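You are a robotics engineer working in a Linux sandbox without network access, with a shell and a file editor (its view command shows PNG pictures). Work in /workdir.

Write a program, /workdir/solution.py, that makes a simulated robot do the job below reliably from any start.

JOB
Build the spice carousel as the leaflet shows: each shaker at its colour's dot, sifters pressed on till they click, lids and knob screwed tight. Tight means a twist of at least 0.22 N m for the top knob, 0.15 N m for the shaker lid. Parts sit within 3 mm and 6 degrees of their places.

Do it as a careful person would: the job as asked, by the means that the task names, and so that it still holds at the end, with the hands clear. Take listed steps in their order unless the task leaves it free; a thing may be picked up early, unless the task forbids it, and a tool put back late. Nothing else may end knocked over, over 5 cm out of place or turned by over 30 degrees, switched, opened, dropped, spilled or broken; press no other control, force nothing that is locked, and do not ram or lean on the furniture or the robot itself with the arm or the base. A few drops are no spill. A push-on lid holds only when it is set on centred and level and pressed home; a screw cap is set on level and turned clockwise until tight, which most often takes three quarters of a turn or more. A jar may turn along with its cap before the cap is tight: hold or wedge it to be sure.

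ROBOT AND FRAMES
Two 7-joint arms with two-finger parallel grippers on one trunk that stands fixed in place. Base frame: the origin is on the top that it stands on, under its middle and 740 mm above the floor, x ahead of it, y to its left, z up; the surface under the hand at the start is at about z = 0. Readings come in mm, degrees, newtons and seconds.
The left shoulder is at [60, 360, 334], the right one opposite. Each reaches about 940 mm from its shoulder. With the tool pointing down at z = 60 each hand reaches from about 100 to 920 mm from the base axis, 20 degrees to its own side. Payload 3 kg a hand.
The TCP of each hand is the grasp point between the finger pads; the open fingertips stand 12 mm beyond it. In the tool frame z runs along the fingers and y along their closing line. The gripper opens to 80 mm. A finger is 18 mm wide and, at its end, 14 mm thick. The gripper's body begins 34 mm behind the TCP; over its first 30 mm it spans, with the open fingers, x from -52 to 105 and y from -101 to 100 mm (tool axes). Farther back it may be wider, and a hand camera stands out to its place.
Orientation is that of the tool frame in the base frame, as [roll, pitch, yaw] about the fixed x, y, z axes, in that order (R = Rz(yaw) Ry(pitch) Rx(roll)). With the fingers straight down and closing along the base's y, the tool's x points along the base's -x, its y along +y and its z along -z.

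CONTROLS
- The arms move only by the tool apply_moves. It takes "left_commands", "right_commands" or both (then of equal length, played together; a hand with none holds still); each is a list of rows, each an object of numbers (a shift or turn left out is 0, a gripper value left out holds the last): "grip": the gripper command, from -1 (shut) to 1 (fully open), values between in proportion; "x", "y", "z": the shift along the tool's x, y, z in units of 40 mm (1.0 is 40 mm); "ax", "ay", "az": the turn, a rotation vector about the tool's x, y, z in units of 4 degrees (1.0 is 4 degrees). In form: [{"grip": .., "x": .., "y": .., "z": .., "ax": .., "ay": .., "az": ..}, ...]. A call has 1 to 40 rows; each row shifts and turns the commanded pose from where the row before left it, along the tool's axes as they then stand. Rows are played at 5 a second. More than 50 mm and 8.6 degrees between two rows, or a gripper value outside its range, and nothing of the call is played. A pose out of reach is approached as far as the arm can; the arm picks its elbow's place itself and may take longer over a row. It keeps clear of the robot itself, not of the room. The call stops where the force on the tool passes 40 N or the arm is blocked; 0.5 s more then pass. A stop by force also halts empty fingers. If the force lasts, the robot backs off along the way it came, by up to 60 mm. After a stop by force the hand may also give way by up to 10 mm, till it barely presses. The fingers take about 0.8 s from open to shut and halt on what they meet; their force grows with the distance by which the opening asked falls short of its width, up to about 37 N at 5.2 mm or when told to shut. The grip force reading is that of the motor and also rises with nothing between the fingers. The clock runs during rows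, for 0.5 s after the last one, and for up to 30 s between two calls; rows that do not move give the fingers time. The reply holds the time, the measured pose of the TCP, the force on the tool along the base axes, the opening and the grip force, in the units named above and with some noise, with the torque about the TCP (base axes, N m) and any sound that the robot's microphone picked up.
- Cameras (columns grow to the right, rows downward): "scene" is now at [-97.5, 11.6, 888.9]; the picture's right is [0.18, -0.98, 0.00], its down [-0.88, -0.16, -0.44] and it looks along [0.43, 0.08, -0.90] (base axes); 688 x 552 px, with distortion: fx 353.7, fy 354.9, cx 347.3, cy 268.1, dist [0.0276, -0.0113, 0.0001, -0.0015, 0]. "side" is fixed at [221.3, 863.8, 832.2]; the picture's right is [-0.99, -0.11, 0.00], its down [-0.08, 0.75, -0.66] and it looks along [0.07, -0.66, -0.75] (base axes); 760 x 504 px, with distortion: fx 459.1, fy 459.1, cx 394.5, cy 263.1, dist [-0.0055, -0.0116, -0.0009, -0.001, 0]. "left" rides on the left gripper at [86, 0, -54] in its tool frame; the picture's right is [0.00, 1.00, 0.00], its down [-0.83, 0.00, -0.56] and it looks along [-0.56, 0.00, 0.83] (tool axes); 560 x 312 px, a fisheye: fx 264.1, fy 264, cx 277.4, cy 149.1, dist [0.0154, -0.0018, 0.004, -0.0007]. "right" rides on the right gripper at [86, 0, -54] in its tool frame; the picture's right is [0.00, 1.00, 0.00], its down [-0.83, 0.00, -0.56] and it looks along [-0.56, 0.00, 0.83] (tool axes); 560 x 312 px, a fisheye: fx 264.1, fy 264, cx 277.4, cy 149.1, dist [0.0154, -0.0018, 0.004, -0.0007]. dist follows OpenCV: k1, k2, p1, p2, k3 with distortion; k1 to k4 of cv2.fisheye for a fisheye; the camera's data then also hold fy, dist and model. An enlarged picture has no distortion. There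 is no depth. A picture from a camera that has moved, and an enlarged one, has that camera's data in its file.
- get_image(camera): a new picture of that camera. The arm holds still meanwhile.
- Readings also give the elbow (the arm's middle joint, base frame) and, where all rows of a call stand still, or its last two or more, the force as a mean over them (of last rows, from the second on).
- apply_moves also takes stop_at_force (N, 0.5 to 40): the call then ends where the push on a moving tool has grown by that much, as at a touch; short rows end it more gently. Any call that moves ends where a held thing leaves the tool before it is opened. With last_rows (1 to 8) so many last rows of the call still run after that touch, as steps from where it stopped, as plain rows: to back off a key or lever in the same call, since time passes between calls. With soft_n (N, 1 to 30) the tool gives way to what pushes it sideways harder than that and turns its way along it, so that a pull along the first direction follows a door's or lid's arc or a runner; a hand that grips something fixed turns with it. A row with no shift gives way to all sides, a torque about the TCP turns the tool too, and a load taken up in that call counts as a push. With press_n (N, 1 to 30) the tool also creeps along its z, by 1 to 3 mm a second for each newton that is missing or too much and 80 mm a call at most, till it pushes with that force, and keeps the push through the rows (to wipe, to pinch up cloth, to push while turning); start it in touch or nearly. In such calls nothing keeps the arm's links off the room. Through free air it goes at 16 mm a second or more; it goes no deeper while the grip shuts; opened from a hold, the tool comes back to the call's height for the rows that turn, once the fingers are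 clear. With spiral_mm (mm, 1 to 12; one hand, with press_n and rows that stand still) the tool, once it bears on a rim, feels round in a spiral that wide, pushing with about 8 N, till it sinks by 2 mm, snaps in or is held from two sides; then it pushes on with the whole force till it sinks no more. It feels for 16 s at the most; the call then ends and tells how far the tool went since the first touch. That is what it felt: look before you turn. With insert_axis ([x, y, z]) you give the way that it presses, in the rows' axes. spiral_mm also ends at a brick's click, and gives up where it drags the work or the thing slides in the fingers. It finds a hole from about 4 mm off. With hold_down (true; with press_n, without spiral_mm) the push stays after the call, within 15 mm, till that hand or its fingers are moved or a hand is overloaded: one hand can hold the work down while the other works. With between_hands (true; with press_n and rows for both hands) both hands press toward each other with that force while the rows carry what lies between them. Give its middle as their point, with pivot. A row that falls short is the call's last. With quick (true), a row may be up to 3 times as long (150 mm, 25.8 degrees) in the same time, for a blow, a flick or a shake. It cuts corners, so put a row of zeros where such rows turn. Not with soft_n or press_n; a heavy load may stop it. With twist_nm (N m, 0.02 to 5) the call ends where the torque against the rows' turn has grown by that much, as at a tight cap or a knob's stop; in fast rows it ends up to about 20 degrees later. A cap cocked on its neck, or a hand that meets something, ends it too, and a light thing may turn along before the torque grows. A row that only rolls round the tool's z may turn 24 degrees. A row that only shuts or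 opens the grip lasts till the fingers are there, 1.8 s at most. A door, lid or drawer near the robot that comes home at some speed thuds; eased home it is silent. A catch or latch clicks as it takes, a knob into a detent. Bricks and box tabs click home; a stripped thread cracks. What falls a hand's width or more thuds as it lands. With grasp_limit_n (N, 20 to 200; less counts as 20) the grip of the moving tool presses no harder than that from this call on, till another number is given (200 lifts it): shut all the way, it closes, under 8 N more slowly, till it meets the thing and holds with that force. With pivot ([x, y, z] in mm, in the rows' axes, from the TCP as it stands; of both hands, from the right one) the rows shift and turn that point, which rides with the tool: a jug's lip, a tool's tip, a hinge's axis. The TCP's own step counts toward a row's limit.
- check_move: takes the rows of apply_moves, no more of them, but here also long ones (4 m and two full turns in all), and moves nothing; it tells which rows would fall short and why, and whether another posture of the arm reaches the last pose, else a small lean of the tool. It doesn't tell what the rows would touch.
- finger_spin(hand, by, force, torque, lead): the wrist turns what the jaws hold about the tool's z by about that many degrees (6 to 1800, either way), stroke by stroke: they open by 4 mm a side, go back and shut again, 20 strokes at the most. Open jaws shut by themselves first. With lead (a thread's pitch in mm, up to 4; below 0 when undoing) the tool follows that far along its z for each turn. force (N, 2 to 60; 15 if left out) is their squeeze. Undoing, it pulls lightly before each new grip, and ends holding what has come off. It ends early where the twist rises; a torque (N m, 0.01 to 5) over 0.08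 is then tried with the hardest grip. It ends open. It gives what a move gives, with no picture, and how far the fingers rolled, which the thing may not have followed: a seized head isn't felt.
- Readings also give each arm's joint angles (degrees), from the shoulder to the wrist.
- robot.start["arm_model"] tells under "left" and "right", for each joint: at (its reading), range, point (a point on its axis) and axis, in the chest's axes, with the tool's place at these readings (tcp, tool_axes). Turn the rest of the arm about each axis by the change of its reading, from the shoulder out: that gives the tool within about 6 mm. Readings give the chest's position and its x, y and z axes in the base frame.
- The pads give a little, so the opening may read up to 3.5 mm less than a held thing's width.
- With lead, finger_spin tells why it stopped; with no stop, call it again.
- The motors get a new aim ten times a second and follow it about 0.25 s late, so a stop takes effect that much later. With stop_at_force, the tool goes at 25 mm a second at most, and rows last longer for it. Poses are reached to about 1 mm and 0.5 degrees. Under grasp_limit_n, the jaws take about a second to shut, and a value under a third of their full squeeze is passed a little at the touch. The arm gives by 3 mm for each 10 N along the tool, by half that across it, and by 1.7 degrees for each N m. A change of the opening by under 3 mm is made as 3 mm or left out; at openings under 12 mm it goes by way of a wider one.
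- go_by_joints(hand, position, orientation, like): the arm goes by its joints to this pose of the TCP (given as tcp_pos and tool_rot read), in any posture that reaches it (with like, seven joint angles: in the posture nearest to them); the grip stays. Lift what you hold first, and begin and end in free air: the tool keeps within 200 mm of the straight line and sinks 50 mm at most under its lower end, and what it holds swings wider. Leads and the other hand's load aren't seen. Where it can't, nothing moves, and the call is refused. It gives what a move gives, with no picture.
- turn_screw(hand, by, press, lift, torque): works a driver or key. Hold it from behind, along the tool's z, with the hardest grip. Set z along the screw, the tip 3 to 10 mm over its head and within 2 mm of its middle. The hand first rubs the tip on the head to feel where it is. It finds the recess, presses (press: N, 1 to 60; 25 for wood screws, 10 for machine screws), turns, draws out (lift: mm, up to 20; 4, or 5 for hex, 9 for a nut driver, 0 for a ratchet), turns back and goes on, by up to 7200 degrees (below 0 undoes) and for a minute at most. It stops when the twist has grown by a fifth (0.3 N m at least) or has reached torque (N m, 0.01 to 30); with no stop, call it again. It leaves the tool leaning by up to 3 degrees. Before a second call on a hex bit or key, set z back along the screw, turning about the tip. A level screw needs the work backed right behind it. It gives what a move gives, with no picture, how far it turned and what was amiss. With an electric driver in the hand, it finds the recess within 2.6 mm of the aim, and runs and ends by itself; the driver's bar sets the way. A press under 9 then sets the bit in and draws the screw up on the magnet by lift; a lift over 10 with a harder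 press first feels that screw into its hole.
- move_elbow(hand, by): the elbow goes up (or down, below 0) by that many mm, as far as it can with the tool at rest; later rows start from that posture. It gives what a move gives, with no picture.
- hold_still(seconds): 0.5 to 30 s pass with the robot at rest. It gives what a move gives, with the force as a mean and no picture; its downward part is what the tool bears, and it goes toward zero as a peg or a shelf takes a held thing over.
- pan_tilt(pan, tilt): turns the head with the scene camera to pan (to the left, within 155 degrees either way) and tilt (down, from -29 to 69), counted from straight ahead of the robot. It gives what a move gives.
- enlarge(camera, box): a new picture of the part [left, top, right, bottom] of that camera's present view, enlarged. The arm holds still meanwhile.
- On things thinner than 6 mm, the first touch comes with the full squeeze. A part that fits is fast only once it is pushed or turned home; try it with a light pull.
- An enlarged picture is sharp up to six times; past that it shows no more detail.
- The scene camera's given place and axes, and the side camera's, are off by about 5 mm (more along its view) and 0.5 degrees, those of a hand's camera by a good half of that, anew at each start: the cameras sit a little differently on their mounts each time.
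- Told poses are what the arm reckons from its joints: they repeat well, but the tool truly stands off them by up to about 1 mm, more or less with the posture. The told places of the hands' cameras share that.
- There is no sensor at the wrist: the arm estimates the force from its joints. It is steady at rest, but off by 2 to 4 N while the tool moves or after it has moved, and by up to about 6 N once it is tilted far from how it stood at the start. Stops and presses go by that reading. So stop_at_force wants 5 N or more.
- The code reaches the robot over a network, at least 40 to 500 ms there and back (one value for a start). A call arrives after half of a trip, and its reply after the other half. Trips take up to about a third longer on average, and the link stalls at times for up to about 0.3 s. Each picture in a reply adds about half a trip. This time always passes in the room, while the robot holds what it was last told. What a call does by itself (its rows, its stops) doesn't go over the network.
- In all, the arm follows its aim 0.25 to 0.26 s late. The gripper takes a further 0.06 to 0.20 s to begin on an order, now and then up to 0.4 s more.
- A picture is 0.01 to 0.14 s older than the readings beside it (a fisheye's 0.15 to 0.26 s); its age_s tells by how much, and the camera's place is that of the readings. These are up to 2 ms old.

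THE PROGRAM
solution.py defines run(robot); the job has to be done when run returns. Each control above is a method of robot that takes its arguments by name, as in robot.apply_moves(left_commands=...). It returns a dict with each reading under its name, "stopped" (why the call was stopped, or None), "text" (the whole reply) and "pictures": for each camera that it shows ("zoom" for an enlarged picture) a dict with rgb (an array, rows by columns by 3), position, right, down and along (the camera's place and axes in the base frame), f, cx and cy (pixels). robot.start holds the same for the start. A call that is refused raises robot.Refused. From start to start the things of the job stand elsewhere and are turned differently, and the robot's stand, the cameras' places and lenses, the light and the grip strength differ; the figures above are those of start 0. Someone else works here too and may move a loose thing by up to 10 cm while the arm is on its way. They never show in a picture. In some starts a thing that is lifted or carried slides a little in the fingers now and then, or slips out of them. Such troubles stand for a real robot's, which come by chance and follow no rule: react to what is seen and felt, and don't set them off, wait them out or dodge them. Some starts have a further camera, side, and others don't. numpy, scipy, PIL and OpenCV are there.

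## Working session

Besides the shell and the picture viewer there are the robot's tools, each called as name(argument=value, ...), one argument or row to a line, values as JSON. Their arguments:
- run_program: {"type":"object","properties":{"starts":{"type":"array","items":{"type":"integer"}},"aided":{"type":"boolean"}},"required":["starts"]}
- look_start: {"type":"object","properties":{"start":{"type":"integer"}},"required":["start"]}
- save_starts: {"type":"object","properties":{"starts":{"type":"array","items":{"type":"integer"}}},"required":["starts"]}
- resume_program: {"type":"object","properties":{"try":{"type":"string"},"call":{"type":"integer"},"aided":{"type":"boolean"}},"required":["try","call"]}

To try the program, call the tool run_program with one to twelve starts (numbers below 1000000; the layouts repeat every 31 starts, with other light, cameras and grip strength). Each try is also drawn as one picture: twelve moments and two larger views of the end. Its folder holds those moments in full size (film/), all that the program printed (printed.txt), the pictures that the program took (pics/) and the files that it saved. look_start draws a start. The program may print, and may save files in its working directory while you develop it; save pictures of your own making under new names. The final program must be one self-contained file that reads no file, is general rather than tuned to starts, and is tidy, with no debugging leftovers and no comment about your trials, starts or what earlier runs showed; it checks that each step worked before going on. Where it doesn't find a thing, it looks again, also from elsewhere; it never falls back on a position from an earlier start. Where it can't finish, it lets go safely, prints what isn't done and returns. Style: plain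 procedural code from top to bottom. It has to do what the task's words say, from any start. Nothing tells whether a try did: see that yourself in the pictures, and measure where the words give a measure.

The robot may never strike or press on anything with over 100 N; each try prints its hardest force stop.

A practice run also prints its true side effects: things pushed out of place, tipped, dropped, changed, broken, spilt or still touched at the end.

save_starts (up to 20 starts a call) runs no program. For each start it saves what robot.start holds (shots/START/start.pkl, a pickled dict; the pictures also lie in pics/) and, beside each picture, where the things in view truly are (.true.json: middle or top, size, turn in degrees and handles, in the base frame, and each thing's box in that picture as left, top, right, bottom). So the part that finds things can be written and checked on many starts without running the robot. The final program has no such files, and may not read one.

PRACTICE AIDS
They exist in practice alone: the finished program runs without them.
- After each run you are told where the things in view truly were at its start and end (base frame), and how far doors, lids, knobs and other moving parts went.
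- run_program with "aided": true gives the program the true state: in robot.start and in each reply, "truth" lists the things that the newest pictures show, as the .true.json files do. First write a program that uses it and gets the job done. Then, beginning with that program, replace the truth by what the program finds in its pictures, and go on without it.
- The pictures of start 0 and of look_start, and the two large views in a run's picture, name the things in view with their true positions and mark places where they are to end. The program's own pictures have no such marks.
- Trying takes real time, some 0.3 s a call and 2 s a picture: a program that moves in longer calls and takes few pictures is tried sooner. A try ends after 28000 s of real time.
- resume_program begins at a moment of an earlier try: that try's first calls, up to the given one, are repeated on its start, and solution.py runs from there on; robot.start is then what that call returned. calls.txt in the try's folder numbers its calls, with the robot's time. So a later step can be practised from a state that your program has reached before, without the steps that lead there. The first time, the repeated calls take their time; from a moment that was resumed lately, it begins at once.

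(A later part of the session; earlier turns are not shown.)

```bash
cd /workdir && cat src/p2* src/p3*
```

```text
# ---------------------------------------------------------------- measuring in pictures

def project(picture, points):
    seen = carry(inverse(picture['camera']), points)
    return seen[..., :2] / np.maximum(seen[..., 2:], 1.0) * picture['f'] + picture['centre']


def sample(image, pixels):
    """The image's values at these pixels; zero outside."""
    flat = pixels.reshape(-1, 2).astype(np.float32)
    count = len(flat)
    flat = np.resize(flat, (count // 1000 + 1, 1000, 2))
    values = cv2.remap(image, flat, None, cv2.INTER_LINEAR)
    return values.reshape(flat.shape[0] * 1000, -1)[:count].reshape(pixels.shape[:-1] + image.shape[2:])


def inside(picture, pixels, border=3):
    size = np.array(picture['rgb'].shape[1::-1])
    return np.all((pixels > border) & (pixels < size - 1 - border), axis=-1)


def edge_field(rgb):
    """Edge strength with its direction as a doubled angle, so that either contrast counts alike."""
    smooth = cv2.GaussianBlur(np.sqrt(rgb.astype(np.float32) + 4), (0, 0), 1.0)
    across, down = cv2.Sobel(smooth, -1, 1, 0) / 8, cv2.Sobel(smooth, -1, 0, 1) / 8
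    field = np.dstack([(across ** 2 - down ** 2).sum(2), (2 * across * down).sum(2)])
    return field / (np.sqrt(length(field))[..., None] + 1e-6)


def levelled(field):
    """The field with strong and faint edges brought near to each other."""
    return field / (length(field)[..., None] + 0.15)


def doubled(normals):
    return np.stack([normals[..., 0] ** 2 - normals[..., 1] ** 2, 2 * normals[..., 0] * normals[..., 1]], -1)


def visible(picture, points, solids):
    """Which points lie in the picture with nothing between them and the camera."""
    way = picture['camera'][:3, 3] - points
    reach = np.minimum(1.2 * 1.19 ** np.arange(29), length(way)[:, None] - 30)
    along = points[:, None] + unit(way)[:, None] * reach[..., None]
    return inside(picture, project(picture, points)) & (distance(along, solids).min(1) > -0.45)


def part_edges(kind, eye):
    """Points and tangents of a part's edges as seen from the eye, all in its own frame."""
    pieces = []
    for radius, height in RIMS[kind]:
        points, tangents = outline(0, radius, int(np.clip(4 * radius, 12, 120)))
        pieces.append((points + [0, 0, height], tangents))
    for half, radius, bottom, top in BODY[kind]:
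        if top - bottom > 11 and kind != 'rack':
            for side in (-1, 1):
                corner = half * np.sign(towards(bearing(eye) + side * 90))
                way = eye[:2] - corner[:2]
                graze = bearing(way) + side * np.degrees(np.arccos(radius / max(length(way), radius)))
                heights = np.linspace(bottom + 2, top - 2, int(min(top - bottom, 60) / 1.5))[:, None]
                if length(way) > 1.5 * radius:
                    pieces.append((corner + radius * towards(graze) + heights * [0, 0, 1], 0 * heights + [0, 0, 1]))
    if kind == 'shaker':
        for height in (1.0, 58):
            points, tangents = outline(15.5, 6.5, 16)
            pieces.append((points + [0, 0, height], tangents))
        for height in (38, 48.7):
            points, tangents = outline(14, 8, 16)
            pieces.append((points[16:] + [0, 0, height], tangents[16:]))
    if kind == 'rack':
        for pocket in range(5):
            for (points, tangents), radius in ((outline(18.2, 5, 14), POCKET_RADIUS), (outline(0, 6.3, 12), DOT_RADIUS)):
                place = turn(z=72 * pocket) @ shift(radius, 0, 30)
                pieces.append((carry(place, points), tangents @ place[:3, :3].T))
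    return np.vstack([piece[0] for piece in pieces]), np.vstack([piece[1] for piece in pieces])


def edges_in_view(picture, kind, pose, others=()):
    points, tangents = part_edges(kind, carry(inverse(pose), picture['camera'][:3, 3]))
    shown = visible(picture, carry(pose, points), part_solids(kind, pose) + picture['hand'] + list(others))
    return points[shown], tangents[shown]


def image_edges(picture, pose, points, tangents):
    """Pixels and image normals of edge points."""
    pixels = project(picture, carry(pose, points))
    along = unit(project(picture, carry(pose, points + 0.05 * tangents)) - pixels)
    return pixels, along[:, ::-1] * [1, -1]


def agreement(picture, pose, edges):
    """From 0 to 1: how much of the edges shows where the pose has it."""
    if len(edges[0]) < 12:
        return 0.0
    pixels, normals = image_edges(picture, pose, *edges)
    field = sample(levelled(picture['field']), pixels)
    return float(np.mean(np.sum(field * doubled(normals), -1)))


def coarse_match(picture, edges, poses, axes, reach):
    """The best of the poses, each slid up to reach along the two axes, and its worth."""
    centre = carry(poses[0], edges[0].mean(0))
    scale = picture['f'] / length(centre - picture['camera'][:3, 3])
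    step = max(reach / 14, 1.5 / scale)
    blurred = cv2.GaussianBlur(levelled(picture['field']), (0, 0), 0.5 * step * scale)
    steps = np.arange(-np.ceil(reach / step), np.ceil(reach / step) + 1) * step
    slides = np.array([pair for pair in itertools.product(steps, steps) if length(pair) <= reach + step]) @ axes
    points, tangents = (values[::len(values) // 250 + 1] for values in edges)
    best = (-1, poses[0])
    for pose in poses:
        normals = image_edges(picture, pose, points, tangents)[1]
        pixels = project(picture, carry(pose, points) + slides[:, None])
        worth = np.sum(sample(blurred, pixels) * doubled(normals), -1).mean(1)
        if worth.max() > best[0]:
            best = (worth.max(), shift(*slides[worth.argmax()]) @ pose)
    return best[1], step


def nudged(pose, middle, change):
    """The pose shifted by the first three values and turned about the middle by the last three."""
    return shift(*(middle + change[:3])) @ turn(*change[3:]) @ shift(*-middle) @ pose


def refine(views, pose, freedom, start=1.0):
    """Draws the pose onto the edges of (picture, edges) pairs.

    Each row of freedom is a shift and turn by which the pose may plausibly be wrong;
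    start is how far from their places the edges are first looked for.
    """
    middle = carry(pose, np.vstack([edges[0] for _, edges in views]).mean(0))
    freedom = np.array(freedom, float)
    amount = np.zeros(len(freedom))
    taps = np.linspace(-2.5, 2.5, 21)
    for width in np.r_[np.geomspace(start, 0.12, 9), 0.12, 0.12, 0.12]:
        normal_matrix, pull = np.eye(len(amount)), -amount
        for picture, edges in views:
            now = nudged(pose, middle, amount @ freedom)
            pixels, normals = image_edges(picture, now, *edges)
            slopes = np.stack([np.sum((project(picture, carry(nudged(now, middle, 0.01 * row), edges[0])) - pixels)
                                      * normals, -1) / 0.01 for row in freedom], 1)
            spread = max(1.3, width * picture['f'] / length(middle - picture['camera'][:3, 3]))
            field = sample(picture['field'], pixels[:, None] + spread * taps[:, None] * normals[:, None])
            strength = np.maximum(2 * np.sum(field * doubled(normals)[:, None], -1) - length(field), 0)
            weights = strength ** 2 * np.exp(-taps ** 2 / 2)
            offsets = spread * (weights @ taps) / (weights.sum(1) + 1e-9)
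            trust = weights.max(1) / (weights.max(1) + 0.12 ** 2) / (2 * spread) ** 2
            normal_matrix = normal_matrix + slopes.T @ (trust[:, None] * slopes)
            pull = pull + slopes.T @ (trust * offsets) * 1.4
        amount = amount + np.linalg.solve(normal_matrix, pull)
    return nudged(pose, middle, amount @ freedom)


def resting_freedom(kind, pose):
    """The ways in which a part that rests on something level may be off."""
    rows = [[10, 0, 0, 0, 0, 0], [0, 10, 0, 0, 0, 0], [0, 0, 1, 0, 0, 0]]
    if SYMMETRY[kind]:
        rows.append([0, 0, 0, *10 * pose[:3, 2]])
    if has_fallen(pose):
        rows.append([0, 0, 0, 0, 0, 10])
    return rows


def match_part(picture, kind, guess, reach, swing=0, others=(), riders=()):
    """A resting part's pose within reach and swing of the guess, and how well it agrees.

    The other solids hide it from where they are; the riders move along with it.
    """
    def edges_at(pose):
        moved = [(into @ guess @ inverse(pose), half, radius) for into, half, radius in riders]
        return edges_in_view(picture, kind, pose, [*others, *moved])

    pose, edges = guess, edges_at(guess)
    for _ in range(3):
        if len(edges[0]) < 12:
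            return guess, 0.0
        turns = np.linspace(-swing, swing, 2 * int(swing / max(reach / 8, 1.5) + 0.99) + 1)
        poses = [pose @ turn(z=angle) for angle in turns]
        pose, step = coarse_match(picture, edges, poses, np.eye(3)[:2], reach)
        edges = edges_at(pose)
        if reach < 6:
            break
        reach, swing = 2 * step, min(swing, 6)
    if len(edges[0]) < 12:
        return guess, 0.0
    pose = refine([(picture, edges)], pose, resting_freedom(kind, guess), max(step, 0.5))
    return pose, agreement(picture, pose, edges)


# ---------------------------------------------------------------- talking to the robot

def call(control, **arguments):
    reply = getattr(bot['robot'], control)(**arguments)
    bot.update(reply)
    bot['heard'] += ''.join(line for line in reply['text'].splitlines() if line.startswith('heard'))
    return reply


def tool(hand):
    return pose_of(bot[hand + '_tcp_pos'], bot[hand + '_tool_rot'])


def gap_of(hand):
    return bot[hand + '_finger_gap']


def push_of(hand):
    """The force with which the tool bears down."""
    return bot[hand + '_wrist_force'][2]


def joints_of(hand):
    return np.array(bot[hand + '_joint angles'])


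def set_up(robot):
    for store in (bot, hands, things, room):
        store.clear()
    bot.update(robot.start, robot=robot, heard='', head_error=np.eye(4), site=None, barred=[], last_seen=np.zeros(3))
    chest = np.array(bot['chest position'], float)
    for hand in HANDS:
        model = bot['arm_model'][hand]
        flange = shift(*(chest + model['tcp']))
        flange[:3, :3] = Rotation.from_matrix(np.transpose(model['tool_axes'])).as_matrix()
        hands[hand] = dict(at=np.array(model['at']), limits=np.array(model['range']), flange=flange,
                           points=chest + model['point'], axes=unit(np.array(model['axis'])),
                           shoulder=chest + model['point'][0], lens=robot.start['pictures'][hand],
                           mount=np.zeros(6), aim=tool(hand), load=None)
        hands[hand]['parked'] = arm_solids(hand, posture(hand, hand_pose(*PARK[hand]))[0])


def forward(hand, joints):
    """The tool's pose at these joint angles, and a point and the axis of each joint."""
    arm = hands[hand]
    turns = Rotation.from_rotvec(arm['axes'] * (joints - arm['at'])[:, None], degrees=True).as_matrix()
    pose, points, axes = np.eye(4), np.zeros((7, 3)), np.zeros((7, 3))
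    for index in range(7):
        points[index] = carry(pose, arm['points'][index])
        axes[index] = pose[:3, :3] @ arm['axes'][index]
        pose[:3, :3] = pose[:3, :3] @ turns[index]
        pose[:3, 3] = points[index] - pose[:3, :3] @ arm['points'][index]
    return pose @ arm['flange'], points, axes


def posture(hand, pose, near=None):
    """Joint angles for a pose with the elbow up, and the degrees left to the nearest joint limit."""
    arm = hands[hand]
    if near is None:
        swing = bearing(pose[:3, 3] - arm['shoulder'])
        roll = np.sign(arm['axes'][6, 2]) * wrap(heading_of(pose) - swing - 180)
        near = [np.sign(arm['axes'][0, 2]) * swing, 10, 0, 120, 0, 50, roll]
    joints, free = np.array(near, float), [0, 1, 3, 4, 5, 6]
    for _ in range(30):
        now, points, axes = forward(hand, joints)
        error = np.r_[pose[:3, 3] - now[:3, 3], 300 * cv2.Rodrigues(pose[:3, :3] @ now[:3, :3].T)[0].ravel()]
        if length(error) < 0.5:
            middle = arm['limits'][6].mean()
            joints[6] = middle + wrap(joints[6] - middle)
            spare = np.minimum(joints - arm['limits'][:, 0], arm['limits'][:, 1] - joints)
            return joints, min(spare.min(), (joints[3] - 40) / 2)
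        slopes = np.r_[np.cross(axes, now[:3, 3] - points).T, 300 * axes.T][:, free]
        step = np.degrees(np.linalg.solve(slopes.T @ slopes + 100 * np.eye(6), slopes.T @ error))
        joints[free] += step * min(1, 25 / np.abs(step).max())
    return joints, -90.0


def arm_solids(hand, joints):
    pose, points, axes = forward(hand, joints)
    links = [(points[1] - 80 * axes[1], points[1] + 80 * axes[1], 95), (points[1], points[2], 85),
             (points[3] - 60 * axes[3], points[3] + 60 * axes[3], 80), (points[3], points[4], 75),
             (points[4], carry(pose, [0, 0, -200]), 70), (carry(pose, [0, 0, -150]), carry(pose, [0, 0, -40]), 110)]
    solids = []
    for start, end, radius in links:
        way = end - start
        along = shift(*start) @ turn(z=bearing(way)) @ turn(y=bearing([way[2], length(way[:2])]))
        solids.append(solid(along, (0, 0, -55), (0, 0, length(way) + 55), radius))
    return solids


def blend(start, goal, share):
    pose = start @ turn(*share * rotation_vector(inverse(start) @ goal))
    pose[:3, 3] += share * (goal[:3, 3] - start[:3, 3])
    return pose


def rows_through(start, poses, stride):
    rows = []
    for goal in poses:
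        step = inverse(start) @ goal
        count = int(max(length(step[:3, 3]) / stride, length(rotation_vector(step)) / 8.3)) + 1
        stations = [blend(start, goal, index / count) for index in range(count + 1)]
        for before, after in zip(stations, stations[1:]):
            step = inverse(before) @ after
            values = np.r_[step[:3, 3] / 40, rotation_vector(step) / 4]
            rows.append(dict(zip(('x', 'y', 'z', 'ax', 'ay', 'az'), values.tolist())))
        start = goal
    return rows


def note_aim(hand, meant):
    """Keeps track of the pose from which the next rows will start."""
    now = tool(hand)
    off = inverse(meant) @ now
    settled = length(off[:3, 3]) < 0.9 and length(rotation_vector(off)) < 0.3 and not bot['stopped']
    hands[hand]['aim'] = blend(meant, now, 0.35) if settled else now


def move(hand, poses, gap=None, stride=48, rest=0, **options):
    """Leads the tool through the poses and rests for some rows; tells why it stopped, or None."""
    start = hands[hand]['aim']
    rows = rows_through(start, poses, stride) + [{'z': 0.0} for _ in range(rest)]
    if gap is not None:
        rows = rows or [{}]
        rows[0]['grip'] = float(np.clip(gap / 40 - 1, -1, 1))
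    for first in range(0, len(rows), 40):
        if call('apply_moves', **{hand + '_commands': rows[first:first + 40]}, **options)['stopped']:
            break
    note_aim(hand, poses[-1] if poses else start)
    return bot['stopped']


def picture_from(shot, camera, solids):
    return dict(rgb=shot['rgb'], camera=camera, f=shot['f'], centre=np.array([shot['cx'], shot['cy']]),
                field=edge_field(shot['rgb']), hand=solids)


def told_camera(shot):
    camera = shift(*shot['position'])
    camera[:3, :3] = Rotation.from_matrix(np.c_[shot['right'], shot['down'], shot['along']]).as_matrix()
    return camera


def mounted_camera(pose, told, mount):
    """A hand camera's true pose, from the tool's pose, the told axes and the mount's error."""
    axes = inverse(pose) @ told
    axes[:3, 3] = 0
    return pose @ shift(*(CAMERA_PLACE + mount[:3])) @ turn(*mount[3:]) @ axes


def snap(hand, point, radius):
    """An enlarged picture from a hand's camera of what lies within the radius of a point."""
    pose, lens = tool(hand), hands[hand]['lens']
    seen = carry(inverse(pose @ pose_of(CAMERA_PLACE, CAMERA_TURN)), point)
    size = np.array(lens['rgb'].shape[1::-1])
    middle = [lens['cx'], lens['cy']] + lens['f'] * np.arctan2(length(seen[:2]), seen[2]) * unit(seen[:2])
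    half = np.clip(lens['f'] * np.arcsin(min(radius / length(seen), 0.95)), 46, size[0] / 2)
    low = np.clip(middle - half, 0, np.maximum(size - 2 * half, 0))
    box = np.r_[low, np.minimum(low + 2 * half, size)].astype(int).tolist()
    shot = call('enlarge', camera=hand, box=box)['pictures']['zoom']
    told = told_camera(shot)
    picture = picture_from(shot, mounted_camera(pose, told, hands[hand]['mount']), hand_solids(pose, gap_of(hand)))
    return dict(picture, tool=pose, told=told)


def scene_snap(point, radius):
    """An enlarged picture from the head of what lies within the radius of a point."""
    lens = bot['robot'].start['pictures']['scene']
    seen = carry(inverse(told_camera(lens)), point)
    size = np.array(lens['rgb'].shape[1::-1])
    middle = [lens['cx'], lens['cy']] + lens['f'] * seen[:2] / seen[2]
    half = np.minimum(lens['f'] * radius / seen[2] * size / size[1], size / 2)
    low = np.clip(middle - half, 0, size - 2 * half)
    shot = call('enlarge', camera='scene', box=np.r_[low, low + 2 * half].astype(int).tolist())['pictures']['zoom']
    return picture_from(shot, bot['head_error'] @ told_camera(shot), [])
```

```bash
cd /workdir && cat src/p4*
```

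```text
# ---------------------------------------------------------------- finding things

def plan_view(picture, height, step=1.0):
    """The picture redrawn on a level plane: colours, what is in view, and each cell's place."""
    x, y = np.meshgrid(np.arange(*TABLE_X, 20.0), np.arange(*TABLE_Y, 20.0), indexing='ij')
    shown = inside(picture, project(picture, np.dstack([x, y, 0 * x + height])))
    if not shown.any():
        shown[0, 0] = True
    x, y = np.meshgrid(np.arange(x[shown].min() - 20, x[shown].max() + 20, step),
                       np.arange(y[shown].min() - 20, y[shown].max() + 20, step), indexing='ij')
    places = np.dstack([x, y, 0 * x + height])
    pixels = project(picture, places).astype(np.float32)
    scale = picture['f'] / max(picture['camera'][2, 3] - height, 50)
    smooth = cv2.GaussianBlur(picture['rgb'], (0, 0), max(0.3, 0.35 * scale * step))
    colours = cv2.remap(smooth, pixels, None, cv2.INTER_LINEAR, borderMode=cv2.BORDER_REPLICATE)
    return colours, inside(picture, pixels), places


def round_edges(view, radius):
    """Places in a plan view round which an edge runs at this radius."""
    field, shown, places = view
    span = np.arange(-int(radius + 4), int(radius + 4) + 1)
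    offsets = np.dstack(np.meshgrid(span, span)).astype(np.float32)
    band = np.exp(-((length(offsets) - radius) / (1 + radius / 70)) ** 2 / 2)
    kernel = doubled(unit(offsets)) * (band / band.sum())[..., None]
    worth = sum(cv2.filter2D(field[..., part] * shown, -1, kernel[..., part], borderType=cv2.BORDER_CONSTANT)
                for part in (0, 1))
    peaks = (worth == cv2.dilate(worth, np.ones((15, 15)))) & (worth > 0.27)
    return places[peaks][np.argsort(-worth[peaks])[:12]]


def colours_at(picture, points):
    pixels = project(picture, points)
    return sample(picture['rgb'], pixels)[inside(picture, pixels)].astype(float) + 2


def colour_round(picture, pose, radius, height):
    """The median colour on a circle round a part's axis."""
    colours = colours_at(picture, carry(pose, outline(0, radius, 36)[0] + [0, 0, height]))
    return np.median(colours, 0) if len(colours) else np.ones(3)


def tint(colours):
    """Red against green and green against blue, as logarithms."""
    return -np.diff(np.log(colours), axis=-1)


def table_colour(picture):
    """The commonest colour on the bluish side of what lies where the table is."""
    colours, shown, _ = plan_view(picture, 0, 6.0)
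    colours = colours[shown].astype(float) + 2
    colours = colours[colours.max(1) > 35]
    if len(colours) < 20:
        return np.full(3, 128.0)
    warmth = tint(colours).sum(1)
    return np.median(colours[warmth <= np.percentile(warmth, 25)], 0)


def like_table(colours, table):
    brightness = np.log(colours.mean(-1) / table.mean())
    return (length(tint(colours) - tint(table)) < 0.1) & (brightness > -1.0) & (brightness < 0.45)


def bare_share(picture, pose, radius, table):
    """The share of a circle on the table that shows the table's colour."""
    colours = colours_at(picture, carry(pose, outline(0, radius, 36)[0]))
    return like_table(colours, table).mean() if len(colours) else 0.0


def looks_like(picture, circles, pose, table):
    for radius, height, brightness, warmth in circles:
        colour = colour_round(picture, pose, radius, height)
        if not (brightness[0] < colour.mean() / table.mean() < brightness[1]
                and warmth[0] < np.sum(tint(colour) - tint(table)) < warmth[1]):
            return False
    return True


def spice_of(colour, known):
    """The spice with this colour, or None if none is near it."""
    name = min(known, key=lambda name: length(colour - known[name]))
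    return name if length(colour - known[name]) < 0.25 else None


def read_label(picture, pose, screens):
    """The spice of a shaker, by the label that faces the camera; None if that is hidden."""
    face = pose @ turn(z=90 * round(bearing(carry(inverse(pose), picture['camera'][:3, 3])) / 90))
    bands, white = (carry(face, list(itertools.product([22], range(-12, 13), heights)))
                    for heights in ((33, 35, 51.5, 53.5), (39.5, 40.5, 46.5, 47.5)))
    if not visible(picture, np.vstack([bands, white]), screens + picture['hand']).all():
        return None
    return spice_of(np.median(colours_at(picture, bands), 0) / np.percentile(colours_at(picture, white), 75, 0), BANDS)


def read_dots(picture, pose, screens):
    """For each spice, the number of the rack's pocket with its dot; None if one is not clear."""
    dots = [pose @ turn(z=72 * pocket) @ shift(DOT_RADIUS, 0, 30) for pocket in range(5)]
    if not visible(picture, np.array([dot[:3, 3] for dot in dots]), screens + picture['hand']).all():
        return None
    names = [spice_of(colour_round(picture, dot, 3, 0) / colour_round(picture, dot, 8.3, 0), DOTS) for dot in dots]
    return {name: pocket for pocket, name in enumerate(names)} if set(names) == set(DOTS) else None


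def covered(picture, solids, margin=0.0):
    """A mask of the pixels in which the solids show."""
    mask = np.zeros(picture['rgb'].shape[:2], np.uint8)
    round_about = outline(0, 1, 24)[0]
    for into, half, radius in solids:
        rim = (radius + margin) * round_about + np.sign(round_about) * half
        corners = carry(inverse(into), np.vstack([rim + [0, 0, half[2]], rim - [0, 0, half[2]]]))
        corners = corners[carry(inverse(picture['camera']), corners)[:, 2] > 15]
        if len(corners):
            cv2.fillConvexPoly(mask, cv2.convexHull(project(picture, corners).astype(np.int32)), 1)
    return mask


def solids_of(some):
    return [piece for thing in some for piece in part_solids(thing['kind'], thing['pose'])]


def top_of(kind, pose):
    return carry(pose, [0, 0, RIMS[kind][0][1]])


def scan(picture, screens):
    """The parts that stand on the table in a picture, where no screen hides it."""
    table, hidden, found = table_colour(picture), covered(picture, screens), []
    for kind, circles in LOOKS.items():
        if kind not in due():
            continue
        radius, height = RIMS[kind][0]
        colours, shown, places = plan_view(picture, height)
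        for place in round_edges((levelled(edge_field(colours)), shown, places), radius):
            guess, others = shift(*place[:2]), solids_of(found)
            if (sample(hidden, project(picture, guess[:3, 3])) or not looks_like(picture, circles, guess, table)
                    or bare_share(picture, guess, 1.15 * RADIUS[kind] + 10, table) < 0.25
                    or distance(guess[:3, 3] + [0, 0, 5], others) < RADIUS[kind] - 6
                    or not visible(picture, place[None], others)[0]):
                continue
            pose, worth = match_part(picture, kind, guess, 4, SYMMETRY[kind] / 2, others)
            if worth > 0.5:
                found.append(dict(kind=kind, pose=pose, blur=length(place - picture['camera'][:3, 3]) / worth))
    return found


def strange_patches(picture, hidden):
    """(mask, place) for each patch of a part's size that is neither hidden nor the table."""
    colours, table = cv2.GaussianBlur(picture['rgb'], (0, 0), 1.2) + 2.0, table_colour(picture)
    strange = (length(tint(colours) - tint(table)) > 0.1) | (colours.mean(-1) < 0.4 * table.mean())
    labels, count = ndimage.label(ndimage.binary_opening(strange & ~hidden, iterations=5))
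    camera, patches = picture['camera'], []
    for mask in (labels == label for label in range(1, count + 1)):
        pixels = np.argwhere(mask)[:, ::-1]
        way = camera[:3, :3] @ np.r_[(pixels.mean(0) - picture['centre']) / picture['f'], 1]
        depth = (20 - camera[2, 3]) / way[2]
        if 450 < mask.sum() * (depth / picture['f']) ** 2 < 8000 and inside(picture, pixels, 1).all():
            patches.append((mask, camera[:3, 3] + depth * way))
    return patches


def scan_fallen(picture, kinds, screens):
    """The parts of these kinds that lie on their sides in a picture, where no screen hides it."""
    def overlap(kind, pose):
        shape = (covered(picture, part_solids(kind, pose)) > 0) & ~hidden
        return (shape & patch).sum() / (shape | patch).sum()

    hidden, found = covered(picture, screens, 3) > 0, []
    for patch, place in strange_patches(picture, hidden) if kinds else ():
        fits = []
        for kind in kinds:
            guesses = [lying_pose(kind, place, angle, roll)
                       for angle in range(0, 360, 12) for roll in range(0, SYMMETRY[kind] or 1, 23)]
            for guess in sorted(guesses, key=lambda guess: -overlap(kind, guess))[:len(guesses) // 5]:
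                pose, worth = match_part(picture, kind, guess, 14, 0, screens)
                fits.append((worth * overlap(kind, pose), kind, pose))
        worth, kind, pose = max(fits, key=lambda fit: fit[0])
        if worth > 0.35:
            found.append(dict(kind=kind, pose=pose, blur=length(place - picture['camera'][:3, 3]) / worth))
    return found


def loose(kind=None):
    return [thing for thing in things if not thing['fitted'] and kind in (None, thing['kind'])]


def fitted(kind=None):
    return [thing for thing in things if thing['fitted'] and kind in (None, thing['kind'])]


def base_part():
    """The fitted part by which the carousel is best seen."""
    return (fitted('rack') or fitted('foot'))[0]


def due():
    """The kinds of parts that are still to be fitted, in the leaflet's order."""
    return [kind for kind in ('foot', *FIT) if len(fitted(kind)) < COUNT[kind]]


def forget(thing):
    things[:] = [other for other in things if other is not thing]


def lose_sight_of(thing):
    bot['last_seen'] = place_of(thing) * [1, 1, 0]
    forget(thing)


def place_of(thing):
    """Where a thing stands or, if it has fallen over, where its middle lies."""
    return middle_of(thing['kind'], thing['pose']) if has_fallen(thing['pose']) else thing['pose'][:3, 3]


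def apart(point, other):
    """The level distance between points."""
    return length((np.asarray(point) - other)[..., :2])


def missing(known):
    """The kinds of which the known things hold too few."""
    return [kind for kind in COUNT if sum(thing['kind'] == kind for thing in known) < COUNT[kind]]


def fallen():
    return [thing for thing in loose() if has_fallen(thing['pose'])]


def note_found(new):
    """Puts a thing in the list, in the stead of those that it overlaps unless they were seen better."""
    (x, y, _), limits = place_of(new), bot['table']
    rivals = [old for old in loose()
              if apart(place_of(old), place_of(new)) < 0.75 * (RADIUS[old['kind']] + RADIUS[new['kind']])]
    if (x < limits['back'] and limits['right'] < y < limits['left']
            and all(new['blur'] < 1.5 * old['blur'] for old in rivals)):
        for old in rivals:
            forget(old)
        things.append(dict(new, fitted=False, seen=bot['time_s']))


def take_in(picture):
    """Brings the list of loose things up to date with a picture."""
    table = table_colour(picture)
    for old in loose():
        radius, height = RIMS[old['kind']][0]
        if (inside(picture, project(picture, top_of(old['kind'], old['pose'])), 12)
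                and bare_share(picture, old['pose'] @ shift(z=height), 0.6 * radius, table) > 0.75):
            lose_sight_of(old)
    for new in scan(picture, room + picture['hand'] + solids_of(fitted())):
        note_found(new)
    standing = [thing for thing in things if not has_fallen(thing['pose'])]
    kinds = [kind for kind in missing(standing) if kind in LYING_GRIP and bot['site'] is not None]
    for new in scan_fallen(picture, kinds, room + picture['hand'] + solids_of(standing)):
        note_found(new)


def find_leaflet(picture):
    """The pose of the bright sheet that leans at the back of the table."""
    def border(inset):
        up, across = np.linspace(10, 250, 16), np.linspace(inset - 210, 210 - inset, 24)
        return np.vstack([np.c_[0 * across + inset, across], np.c_[up, 0 * up + across[0]],
                          np.c_[up, 0 * up + across[-1]]]) @ np.eye(3)[:2]

    light = np.log(cv2.GaussianBlur(picture['rgb'].min(2).astype(np.float32), (0, 0), 1) + 20)
    slides = np.array(list(itertools.product(range(400, 700, 6), range(-300, 600, 6), [10])), float)
    best = (-9, None)
    for yaw in range(-12, 13, 2):
        pose = turn(z=yaw) @ turn(y=-LEAFLET_SLOPE)
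        inner, outer = (sample(light, project(picture, carry(pose, border(inset)) + slides[:, None]))
                        for inset in (6, -6))
        worth = np.clip(inner - outer, -0.4, 0.4).mean(1)
        if worth.max() > best[0]:
            best = (worth.max(), shift(*slides[worth.argmax()]) @ pose)
    return best[1]


def map_room(picture):
    """Notes the bare table, and the walls, leaflet, mast and arm bases as obstacles."""
    colours, shown, places = plan_view(picture, 0, 5.0)
    bare = ndimage.binary_opening(like_table(colours + 2.0, table_colour(picture)) & shown, iterations=3)
    back = places[bare.sum(1) > 30, 0, 0].max()
    right, left = places[0, bare.sum(0) > 30, 1][[0, -1]]
    bot['table'] = dict(back=back, right=right, left=left, places=places[::4, ::4].reshape(-1, 3),
                        bare=5 * ndimage.distance_transform_edt(bare)[::4, ::4].ravel())
    base = np.eye(4)
    room[:] = [solid(base, (back, -1500, 0), (back + 100, 1500, 1200)),
               solid(base, (-500, right - 140, 0), (1000, right - 40, 1200)),
               solid(find_leaflet(picture), (-4, -214, -40), (300, 214, 3)),
               solid(base, (0, 0, 0), (0, 0, 48), 49), solid(base, (-45, -26, 48), (45, 26, 88)),
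               solid(base, (-110, -26, 88), (75, 26, 110)),
               solid(shift(8, 0, 110) @ turn(y=-9), (0, 0, 0), (0, 0, 760), 18)]
    for hand in HANDS:
        foot = shift(*hands[hand]['shoulder'][:2]) @ shift(-5)
        room.extend([solid(foot, (0, 0, 0), (0, 0, 140), 114), solid(foot, (0, 0, 140), (0, 0, 400), 95)])
```

```bash
cd /workdir && cat src/p5*
```

```text
# ---------------------------------------------------------------- planning

@functools.cache
def hand_points(gap):
    """Points all over the hand, in the tool frame."""
    pieces = []
    for low, high in hand_boxes(gap):
        steps = [np.linspace(start, end, int(abs(end - start) / 13) + 2) for start, end in zip(low, high)]
        grid = np.stack(np.meshgrid(*steps), -1).reshape(-1, 3)
        pieces.append(grid[np.any(np.isclose(grid, low) | np.isclose(grid, high), 1)])
    return np.vstack(pieces)


@functools.cache
def part_points(kind):
    """Points on a part's sides and underside, in its own frame."""
    pieces = []
    for half, radius, bottom, top in BODY[kind]:
        rim = outline(half, radius, int(radius / 2) + 6)[0]
        pieces += [rim + [0, 0, height] for height in np.linspace(bottom, top, int((top - bottom) / 15) + 2)]
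        pieces += [rim * share + [0, 0, bottom] for share in np.arange(0, 1, 14 / (half + radius))]
    return np.vstack(pieces)


def other_hand(hand):
    return HANDS[hand == 'left']


def obstacles(hand, near, *ignored):
    """The room, the other arm and the things round a point, or all things if that is None."""
    around = [thing for thing in things if not any(thing is other for other in ignored)
              and (near is None or apart(place_of(thing), near) < 230 + RADIUS[thing['kind']])]
    return solids_of(around) + room + hands[other_hand(hand)]['parked']


def clearance(hand, joints, points, solids):
    """The least room that the forearm and these points of the tool have in a posture."""
    pose, bones, _ = forward(hand, joints)
    arm = np.vstack([np.linspace(bones[3], bones[4], 6), carry(pose, [0, 0, -215])])
    away = distance(np.vstack([arm, carry(pose, points)]), solids)
    return min(min(away[:7].min(), arm[:, 2].min()) - 62, away[7:].min(),
               carry(pose, points[points[:, 2] < -30])[:, 2].min())


def is_barred(hand, pose):
    """Whether the hand has just failed to get to a pose like this one."""
    return any(hand == other and length(pose[:3, 3] - barred[:3, 3]) < 45
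               and abs(wrap(heading_of(pose) - heading_of(barred))) < 40 for other, barred in bot['barred'])


def ease(hand, poses, points, solids, floor=0.0):
    """The least room that the arm and these points of the tool have in the poses.

    A joint near its limit counts as little room. The search ends once it is under the floor.
    """
    joints, least = None, 40.0
    for pose in poses:
        joints, spare = posture(hand, pose, joints)
        least = min(least, -1 if is_barred(hand, pose) else 2.5 * (spare - 2))
        if least > floor:
            least = min(least, clearance(hand, joints, points, solids))
        if least <= floor:
            break
    return least


def hands_for(point):
    """The hands that may reach a point, the better placed one first."""
    def awkwardness(hand):
        return abs(apart(point, hands[hand]['shoulder']) - 540) - 110 * (bot.get('working') == hand)

    return sorted((hand for hand in HANDS if apart(point, hands[hand]['shoulder']) < 940), key=awkwardness)


def width_in(kind, grip):
    """How wide a part is between the fingers: as wide as it is high, if they hold it by its ends."""
    return HEIGHT[kind] if abs(grip[1, 2]) > 0.7 else GRIP[kind][1]


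def opening(kind, grip=np.eye(4)):
    return width_in(kind, grip) + 13


def level_of(pose):
    """The height of what a part rests on; the table's, unless it plainly stands higher."""
    return pose[2, 3] * (pose[2, 3] > 10 and not has_fallen(pose))


def standing_holds(kind, pose, lean):
    """Tool poses round a part: the fingertips' lowest corner stays above the table and short of its middle."""
    slant = np.radians(abs(lean))
    below, ahead = 12 * np.cos(slant) + 9.5 * np.sin(slant), 12 * np.sin(slant) - 9.5 * np.cos(slant)
    height = level_of(pose) + max(GRIP[kind][0], below + 1.3 + SHOULDER * (kind == 'shaker'))
    short = np.sign(lean) * max(ahead + 2, 0)
    return [hand_pose([*pose[:2, 3], height] + short * towards(heading), heading, lean)
            for heading in bearing(pose[:3, 0]) + np.arange(0, 360, 10)]


def lying_holds(kind, pose, lean):
    """Tool poses for a part on its side: across it near its top, leaning away from its body, or by its ends."""
    axis, holds = pose[:3, 2], []
    for quarter, roll in itertools.product(range(4), (0, -10, 10, -20, 20)):
        point = carry(pose, [0, 0, HEIGHT[kind] / 2 if quarter % 2 else LYING_GRIP[kind]])
        hold = nudged(hand_pose(point, bearing(axis) + 90 * quarter, lean), point, np.r_[0, 0, 0, roll * axis])
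        gap = opening(kind, inverse(hold) @ pose)
        rise = max(1.3 - carry(hold, hand_points(gap))[:, 2].min(), 0)
        if gap <= 80 and rise < 6 and hold[:3, 2] @ axis < 0.05:
            holds.append(shift(z=rise) @ hold)
    return holds


def grasps(hand, thing, lean):
    """(ease, tool pose) for taking a thing with this lean, the best first."""
    kind, solids, ways = thing['kind'], obstacles(hand, place_of(thing), thing), []
    swing = bearing(place_of(thing) - hands[hand]['shoulder'])
    for pose in (lying_holds if has_fallen(thing['pose']) else standing_holds)(kind, thing['pose'], lean):
        grip = inverse(pose) @ thing['pose']
        points = hand_points(opening(kind, grip))
        worth = ease(hand, [pose], points, solids)
        if worth > 0:
            loaded, out = np.vstack([points, carry(grip, part_points(kind))]), pose @ shift(z=-70)
            worth = min(worth, ease(hand, [pose @ shift(z=-30), out, shift(z=50) @ out], loaded, solids))
        if worth > 0:
            ways.append((min(worth, 14) - abs(wrap(heading_of(pose) - swing - 180)) / 300 - abs(pose[2, 1]), pose))
    return sorted(ways, key=lambda way: -way[0])


def seat_on(mate, kind, pocket=None):
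    """The place of a part of this kind on the fitted part that bears it."""
    offset = shift(z=FIT[kind]['seat'])
    if pocket is not None:
        offset = turn(z=72 * pocket) @ shift(POCKET_RADIUS) @ offset
    return dict(FIT[kind], mate=mate, offset=offset, attitude=np.eye(4))


def spot_at(point):
    """A place on the table, in the form of a seat."""
    return dict(mate=None, offset=shift(*point[:2]), attitude=np.eye(4), meets=0, rests=0, leans=ANY_LEAN)


def seat_pose(seat):
    return seat['mate']['pose'] @ seat['offset'] if seat['mate'] else seat['offset']


def over_seat(grip, seat, angle, height):
    """The tool's pose with the part this high over the seat, turned by the angle."""
    return shift(z=height) @ seat_pose(seat) @ turn(z=angle) @ seat['attitude'] @ inverse(grip)


def lowest_pose(kind, grip, seat, angle):
    """The tool's pose with the part on the seat, or as near to that as the rod allows."""
    pose = over_seat(grip, seat, angle, 0)
    if seat['mate'] and kind in ('ring', 'rack'):
        pose[2, 3] = LOWEST_OVER_ROD
    return pose


def hover_height(seat):
    """How far above its seat a part is held for the last look."""
    return max(seat['meets'] + 40, 128 - seat_pose(seat)[2, 3])


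def blind_heading(hand, point):
    """The heading over a point that lies beyond both ends of the wrist's roll."""
    arm = hands[hand]
    return bearing(point - arm['shoulder']) + np.sign(arm['axes'][6, 2]) * arm['limits'][6].mean()


def hooking(grip, seat, angle):
    """Tool poses that slip a sifter over a mouth: tilted, it catches behind the rim, and is then levelled."""
    height = seat['meets'] - 3.2
    level = over_seat(grip, seat, angle, height)
    side = towards(heading_of(level))
    rim = carry(seat_pose(seat), [0, 0, height]) + 15 * side
    steps = [(3.5, 6, 12)] * 2 + [(3.5, 0, 12)] * 2 + [(-3, 0, slant) for slant in (12, 12, 12, 10, 8, 6, 4, 2, 0, 0)]
    return [nudged(level, rim, np.r_[out * side + [0, 0, up], slant * np.cross([0, 0, 1], side)])
            for out, up, slant in steps + [(0, -1, 0)]]


def placing_ease(hand, thing, grip, seat, angle):
    """The room that a hand has for setting a part on a seat, turned by the angle.

    For a part that is laid down, the room for then standing it up counts too.
    """
    kind, goal = thing['kind'], seat_pose(seat)[:3, 3]
    beneath = [part for part in fitted() if seat['mate'] and apart(place_of(part), goal) < 10]
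    points, lowest = hand_points(opening(kind, grip)), lowest_pose(kind, grip, seat, angle)
    solids, worth = obstacles(hand, goal, thing, *beneath), 14
    if carry(lowest, points)[:, 2].min() < 0:
        return 0
    if has_fallen(lowest @ grip):
        hold = lying_holds(kind, lowest @ grip, RIGHTING[0])[0]
        worth = min(worth, ease(hand, [hold, hold @ shift(z=-70)], hand_points(opening(kind)), solids))
    if not seat['mate']:
        points = np.vstack([points, carry(grip, part_points(kind))])
    poses = [lowest, shift(z=30) @ lowest, over_seat(grip, seat, angle, hover_height(seat))]
    if seat['mate'] and kind == 'sifter':
        poses.append(hooking(grip, seat, angle)[4])
    return min(ease(hand, poses, points, solids), worth)


def best_placing(hand, thing, grip, seat):
    """(ease, angle, free turn from there) of the best way to set a held part on a seat."""
    kind, goal = thing['kind'], seat_pose(seat)
    angles = np.arange(0, -360, -90 if seat['mate'] and kind == 'shaker' else -10)
    eases, ways = [placing_ease(hand, thing, grip, seat, angle) for angle in angles], []
    for index, angle in enumerate(angles):
        worth, stroke = eases[index], 0
        if 'pitch' in seat:
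            while stroke < seat['stroke'] and eases[(index + stroke // 10 + 1) % 36] > 3:
                stroke += 10
            worth = (min(worth, 3) + 7 * stroke / seat['stroke']) * (stroke >= 30 and worth > 3)
        if kind == 'rack' and worth > 8:
            worth += abs(wrap(bearing(goal[:3, 0]) + angle - blind_heading('right', goal[:3, 3]), 72)) / 2
        ways.append((worth, angle, stroke))
    return max(ways)


def plan_carry(thing, seats):
    """(hand, grasp, seat) by which a thing best gets to one of the seats, or None."""
    best = (1.5, None)
    for lean in seats[0]['leans'] if seats else ():
        for hand in hands_for(place_of(thing)):
            ways = grasps(hand, thing, lean)[:12 if thing['kind'] == 'shaker' or has_fallen(thing['pose']) else 1]
            for seat, (worth, grasp) in itertools.product(seats, ways):
                if worth > best[0]:
                    worth = min(worth, best_placing(hand, thing, inverse(grasp) @ thing['pose'], seat)[0])
                if worth > best[0]:
                    best = (worth, (hand, grasp, seat))
                if best[0] > 7.5:
                    return best[1]
    return best[1]


def berth(kind):
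    """How far from the carousel's axis a loose part has to stand."""
    return RADIUS[kind] + (RADIUS['foot'] + 20 if kind in ('ring', 'rack') else RADIUS['rack'] + 32)


def is_in_the_way(thing):
    """Whether a loose part stands where the carousel is to be, or would be hemmed in by it."""
    spare = apart(place_of(thing), bot['site']) - berth(thing['kind'])
    if spare < -4 or spare > 120 or thing['kind'] in ('ring', 'rack'):
        return spare < -4
    room.append(solid(shift(*bot['site']), (0, 0, 0), (0, 0, 125), RADIUS['rack']))
    free = any(worth > 6 for lean in ANY_LEAN for hand in hands_for(place_of(thing))
               for worth, _ in grasps(hand, thing, lean))
    room.pop()
    return not free


def free_spots(thing, hand, shunned=None):
    """Places where a thing can be put down out of the way and taken up again by this hand with ease.

    None is near the shunned thing. They come as a list for standing the thing there and, if it has
    fallen over, a second for laying it there.
    """
    kind, places = thing['kind'], bot['table']['places']
    fixed = distance(places + [0, 0, 100], room) - RADIUS[kind]
    space = distance(places + [0, 0, 5], solids_of(other for other in things if other is not thing) + room) - RADIUS[kind]
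    lacks = [abs(apart(places, hands[hand]['shoulder']) - 520) - 110, 70 - space, (130 - fixed) / 2]
    cost = apart(places, place_of(thing)) + 4 * np.maximum(lacks, 0).sum(0)
    fit = (bot['table']['bare'] > RADIUS[kind]) & (space > 25) & (apart(places, place_of(thing)) > 50)
    for _, barred in bot['barred']:
        fit &= apart(places, barred[:3, 3]) > RADIUS[kind] + 30
    if shunned and shunned is not thing:
        fit &= apart(places, place_of(shunned)) > ELBOW_ROOM + RADIUS[kind] + 15
    if kind != 'foot':
        fit &= apart(places, bot['site']) > berth(kind) + 15
    spots = []
    while fit.any() and len(spots) < 12:
        spot = places[np.where(fit, cost, np.inf).argmin()]
        fit &= apart(places, spot) > 90
        spots.append(spot_at(spot))
    if not has_fallen(thing['pose']):
        return [spots]
    lying = shift(*-place_of(thing)[:2]) @ thing['pose']
    return [[dict(spot, leans=RIGHTING) for spot in spots], [dict(spot, attitude=lying) for spot in spots]]


def choose_site(foot):
    """Where to build: in reach of both hands, clear of the room, with the fewest things to move."""
    places = np.vstack([place_of(foot), bot['table']['places']])
    left, right = (apart(places, hands[hand]['shoulder']) for hand in HANDS)
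    lack = np.max([325 - left, left - 620, 460 - right, right - 650, 195 - distance(places + [0, 0, 130], room),
                   0 * left], 0)
    cost = lack / 5 + (apart(places, place_of(foot)) > 0) + abs(right - 560) / 300
    for thing in loose():
        if thing is not foot:
            cost += apart(places, place_of(thing)) < berth(thing['kind'])
    return places[cost.argmin()] * [1, 1, 0]


def polar(hand, pose):
    """A tool pose as reach and swing from the shoulder, height, roll and lean."""
    way = pose[:3, 3] - hands[hand]['shoulder']
    roll = wrap(heading_of(pose) - bearing(way) - 180)
    joint = np.sign(hands[hand]['axes'][6, 2]) * posture(hand, pose)[0][6]
    return np.array([length(way[:2]), bearing(way), pose[2, 3], joint + wrap(roll - joint), lean_of(pose)])


def route(hand, goal, gap):
    """A way to the goal, clear of all that is known: the pose to rise to, and those to swing through."""
    start, load = hands[hand]['aim'], hands[hand]['load']
    points = hand_points(round(gap))
    if load:
        points = np.vstack([points, carry(load['grip'], part_points(load['thing']['kind']))])
    solids = obstacles(hand, None, load and load['thing'])
    ends = np.array([polar(hand, start), polar(hand, goal)])
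    safe = HEIGHT['foot'] + 22 + max(pose[2, 3] - carry(pose, points)[:, 2].min() for pose in (start, goal))
    enough = min(20, *(ease(hand, [pose], points, solids, -50) - 1.5 for pose in (start, goal)))
    best = (min(enough, 1), None)
    for rise, bulge in itertools.product((0, 50, -35, -70, 125), (0, -60, 60, -130, 130)):
        high = ends.copy()
        high[:, 2] = np.maximum(ends[:, 2], safe + rise)
        hops, stations = max(int(abs(ends[1, 1] - ends[0, 1]) / 60) + 1, 3 if bulge else 1), []
        for share in np.linspace(0, 1, hops + 1)[1:]:
            reach, swing, height, roll, lean = high[0] + share * (high[1] - high[0])
            spot = hands[hand]['shoulder'] + (reach + bulge * np.sin(np.pi * share)) * towards(swing)
            stations.append(hand_pose([*spot[:2], height], swing + 180 + roll, lean))
        top, stations[-1] = (shift(z=up) @ pose for up, pose in zip(high[:, 2] - ends[:, 2], (start, goal)))
        upright_ways = [shift(z=up) @ pose for pose, height in zip((start, goal), high[:, 2] - ends[:, 2])
                        for up in np.arange(35, height, 35)]
        worth = ease(hand, upright_ways + stations, points, solids, best[0])
        postures = [posture(hand, top, joints_of(hand))[0]] + [posture(hand, pose)[0] for pose in stations]
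        for before, after in zip(postures, postures[1:]):
            for joints in np.linspace(before, after, int(np.max(abs(after - before) / [4, 4, 4, 4, 8, 8, 10])) + 2):
                if worth > best[0]:
                    worth = min(worth, clearance(hand, joints, points, solids))
        if worth > best[0]:
            best = (worth, (top, stations))
        if worth >= enough:
            break
    if best[1] is None:
        raise Setback('no clear way for the %s hand' % hand)
    return best[1]


def view_pose(point, aside=0, only=None, leans=(-25, -8, -42, 10)):
    """A hand and a pose of it from which its camera looks down on a point of the table."""
    point = np.array([*point[:2], 25.0])
    for lean, hand in itertools.product(leans, only or hands_for(point)):
        solids = obstacles(hand, None)
        for extra in (0, 30, -30, 60, -60, 90, -90, 135, -135, 180):
            heading = bearing(point - hands[hand]['shoulder']) + 180 + aside + extra
            eye = point + 330 * unit(towards(heading) * np.tan(np.radians(lean + 28)) + [0, 0, 1])
            pose = hand_pose(eye - carry(hand_pose((0, 0, 0), heading, lean), CAMERA_PLACE), heading, lean)
            sight = distance(np.linspace(point, eye, 24), room + hands[other_hand(hand)]['parked'])
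            if sight.min() > min(sight[0], 25) / 3 and ease(hand, [pose], hand_points(60), solids, 25) > 25:
                return hand, pose
    return None, None
```

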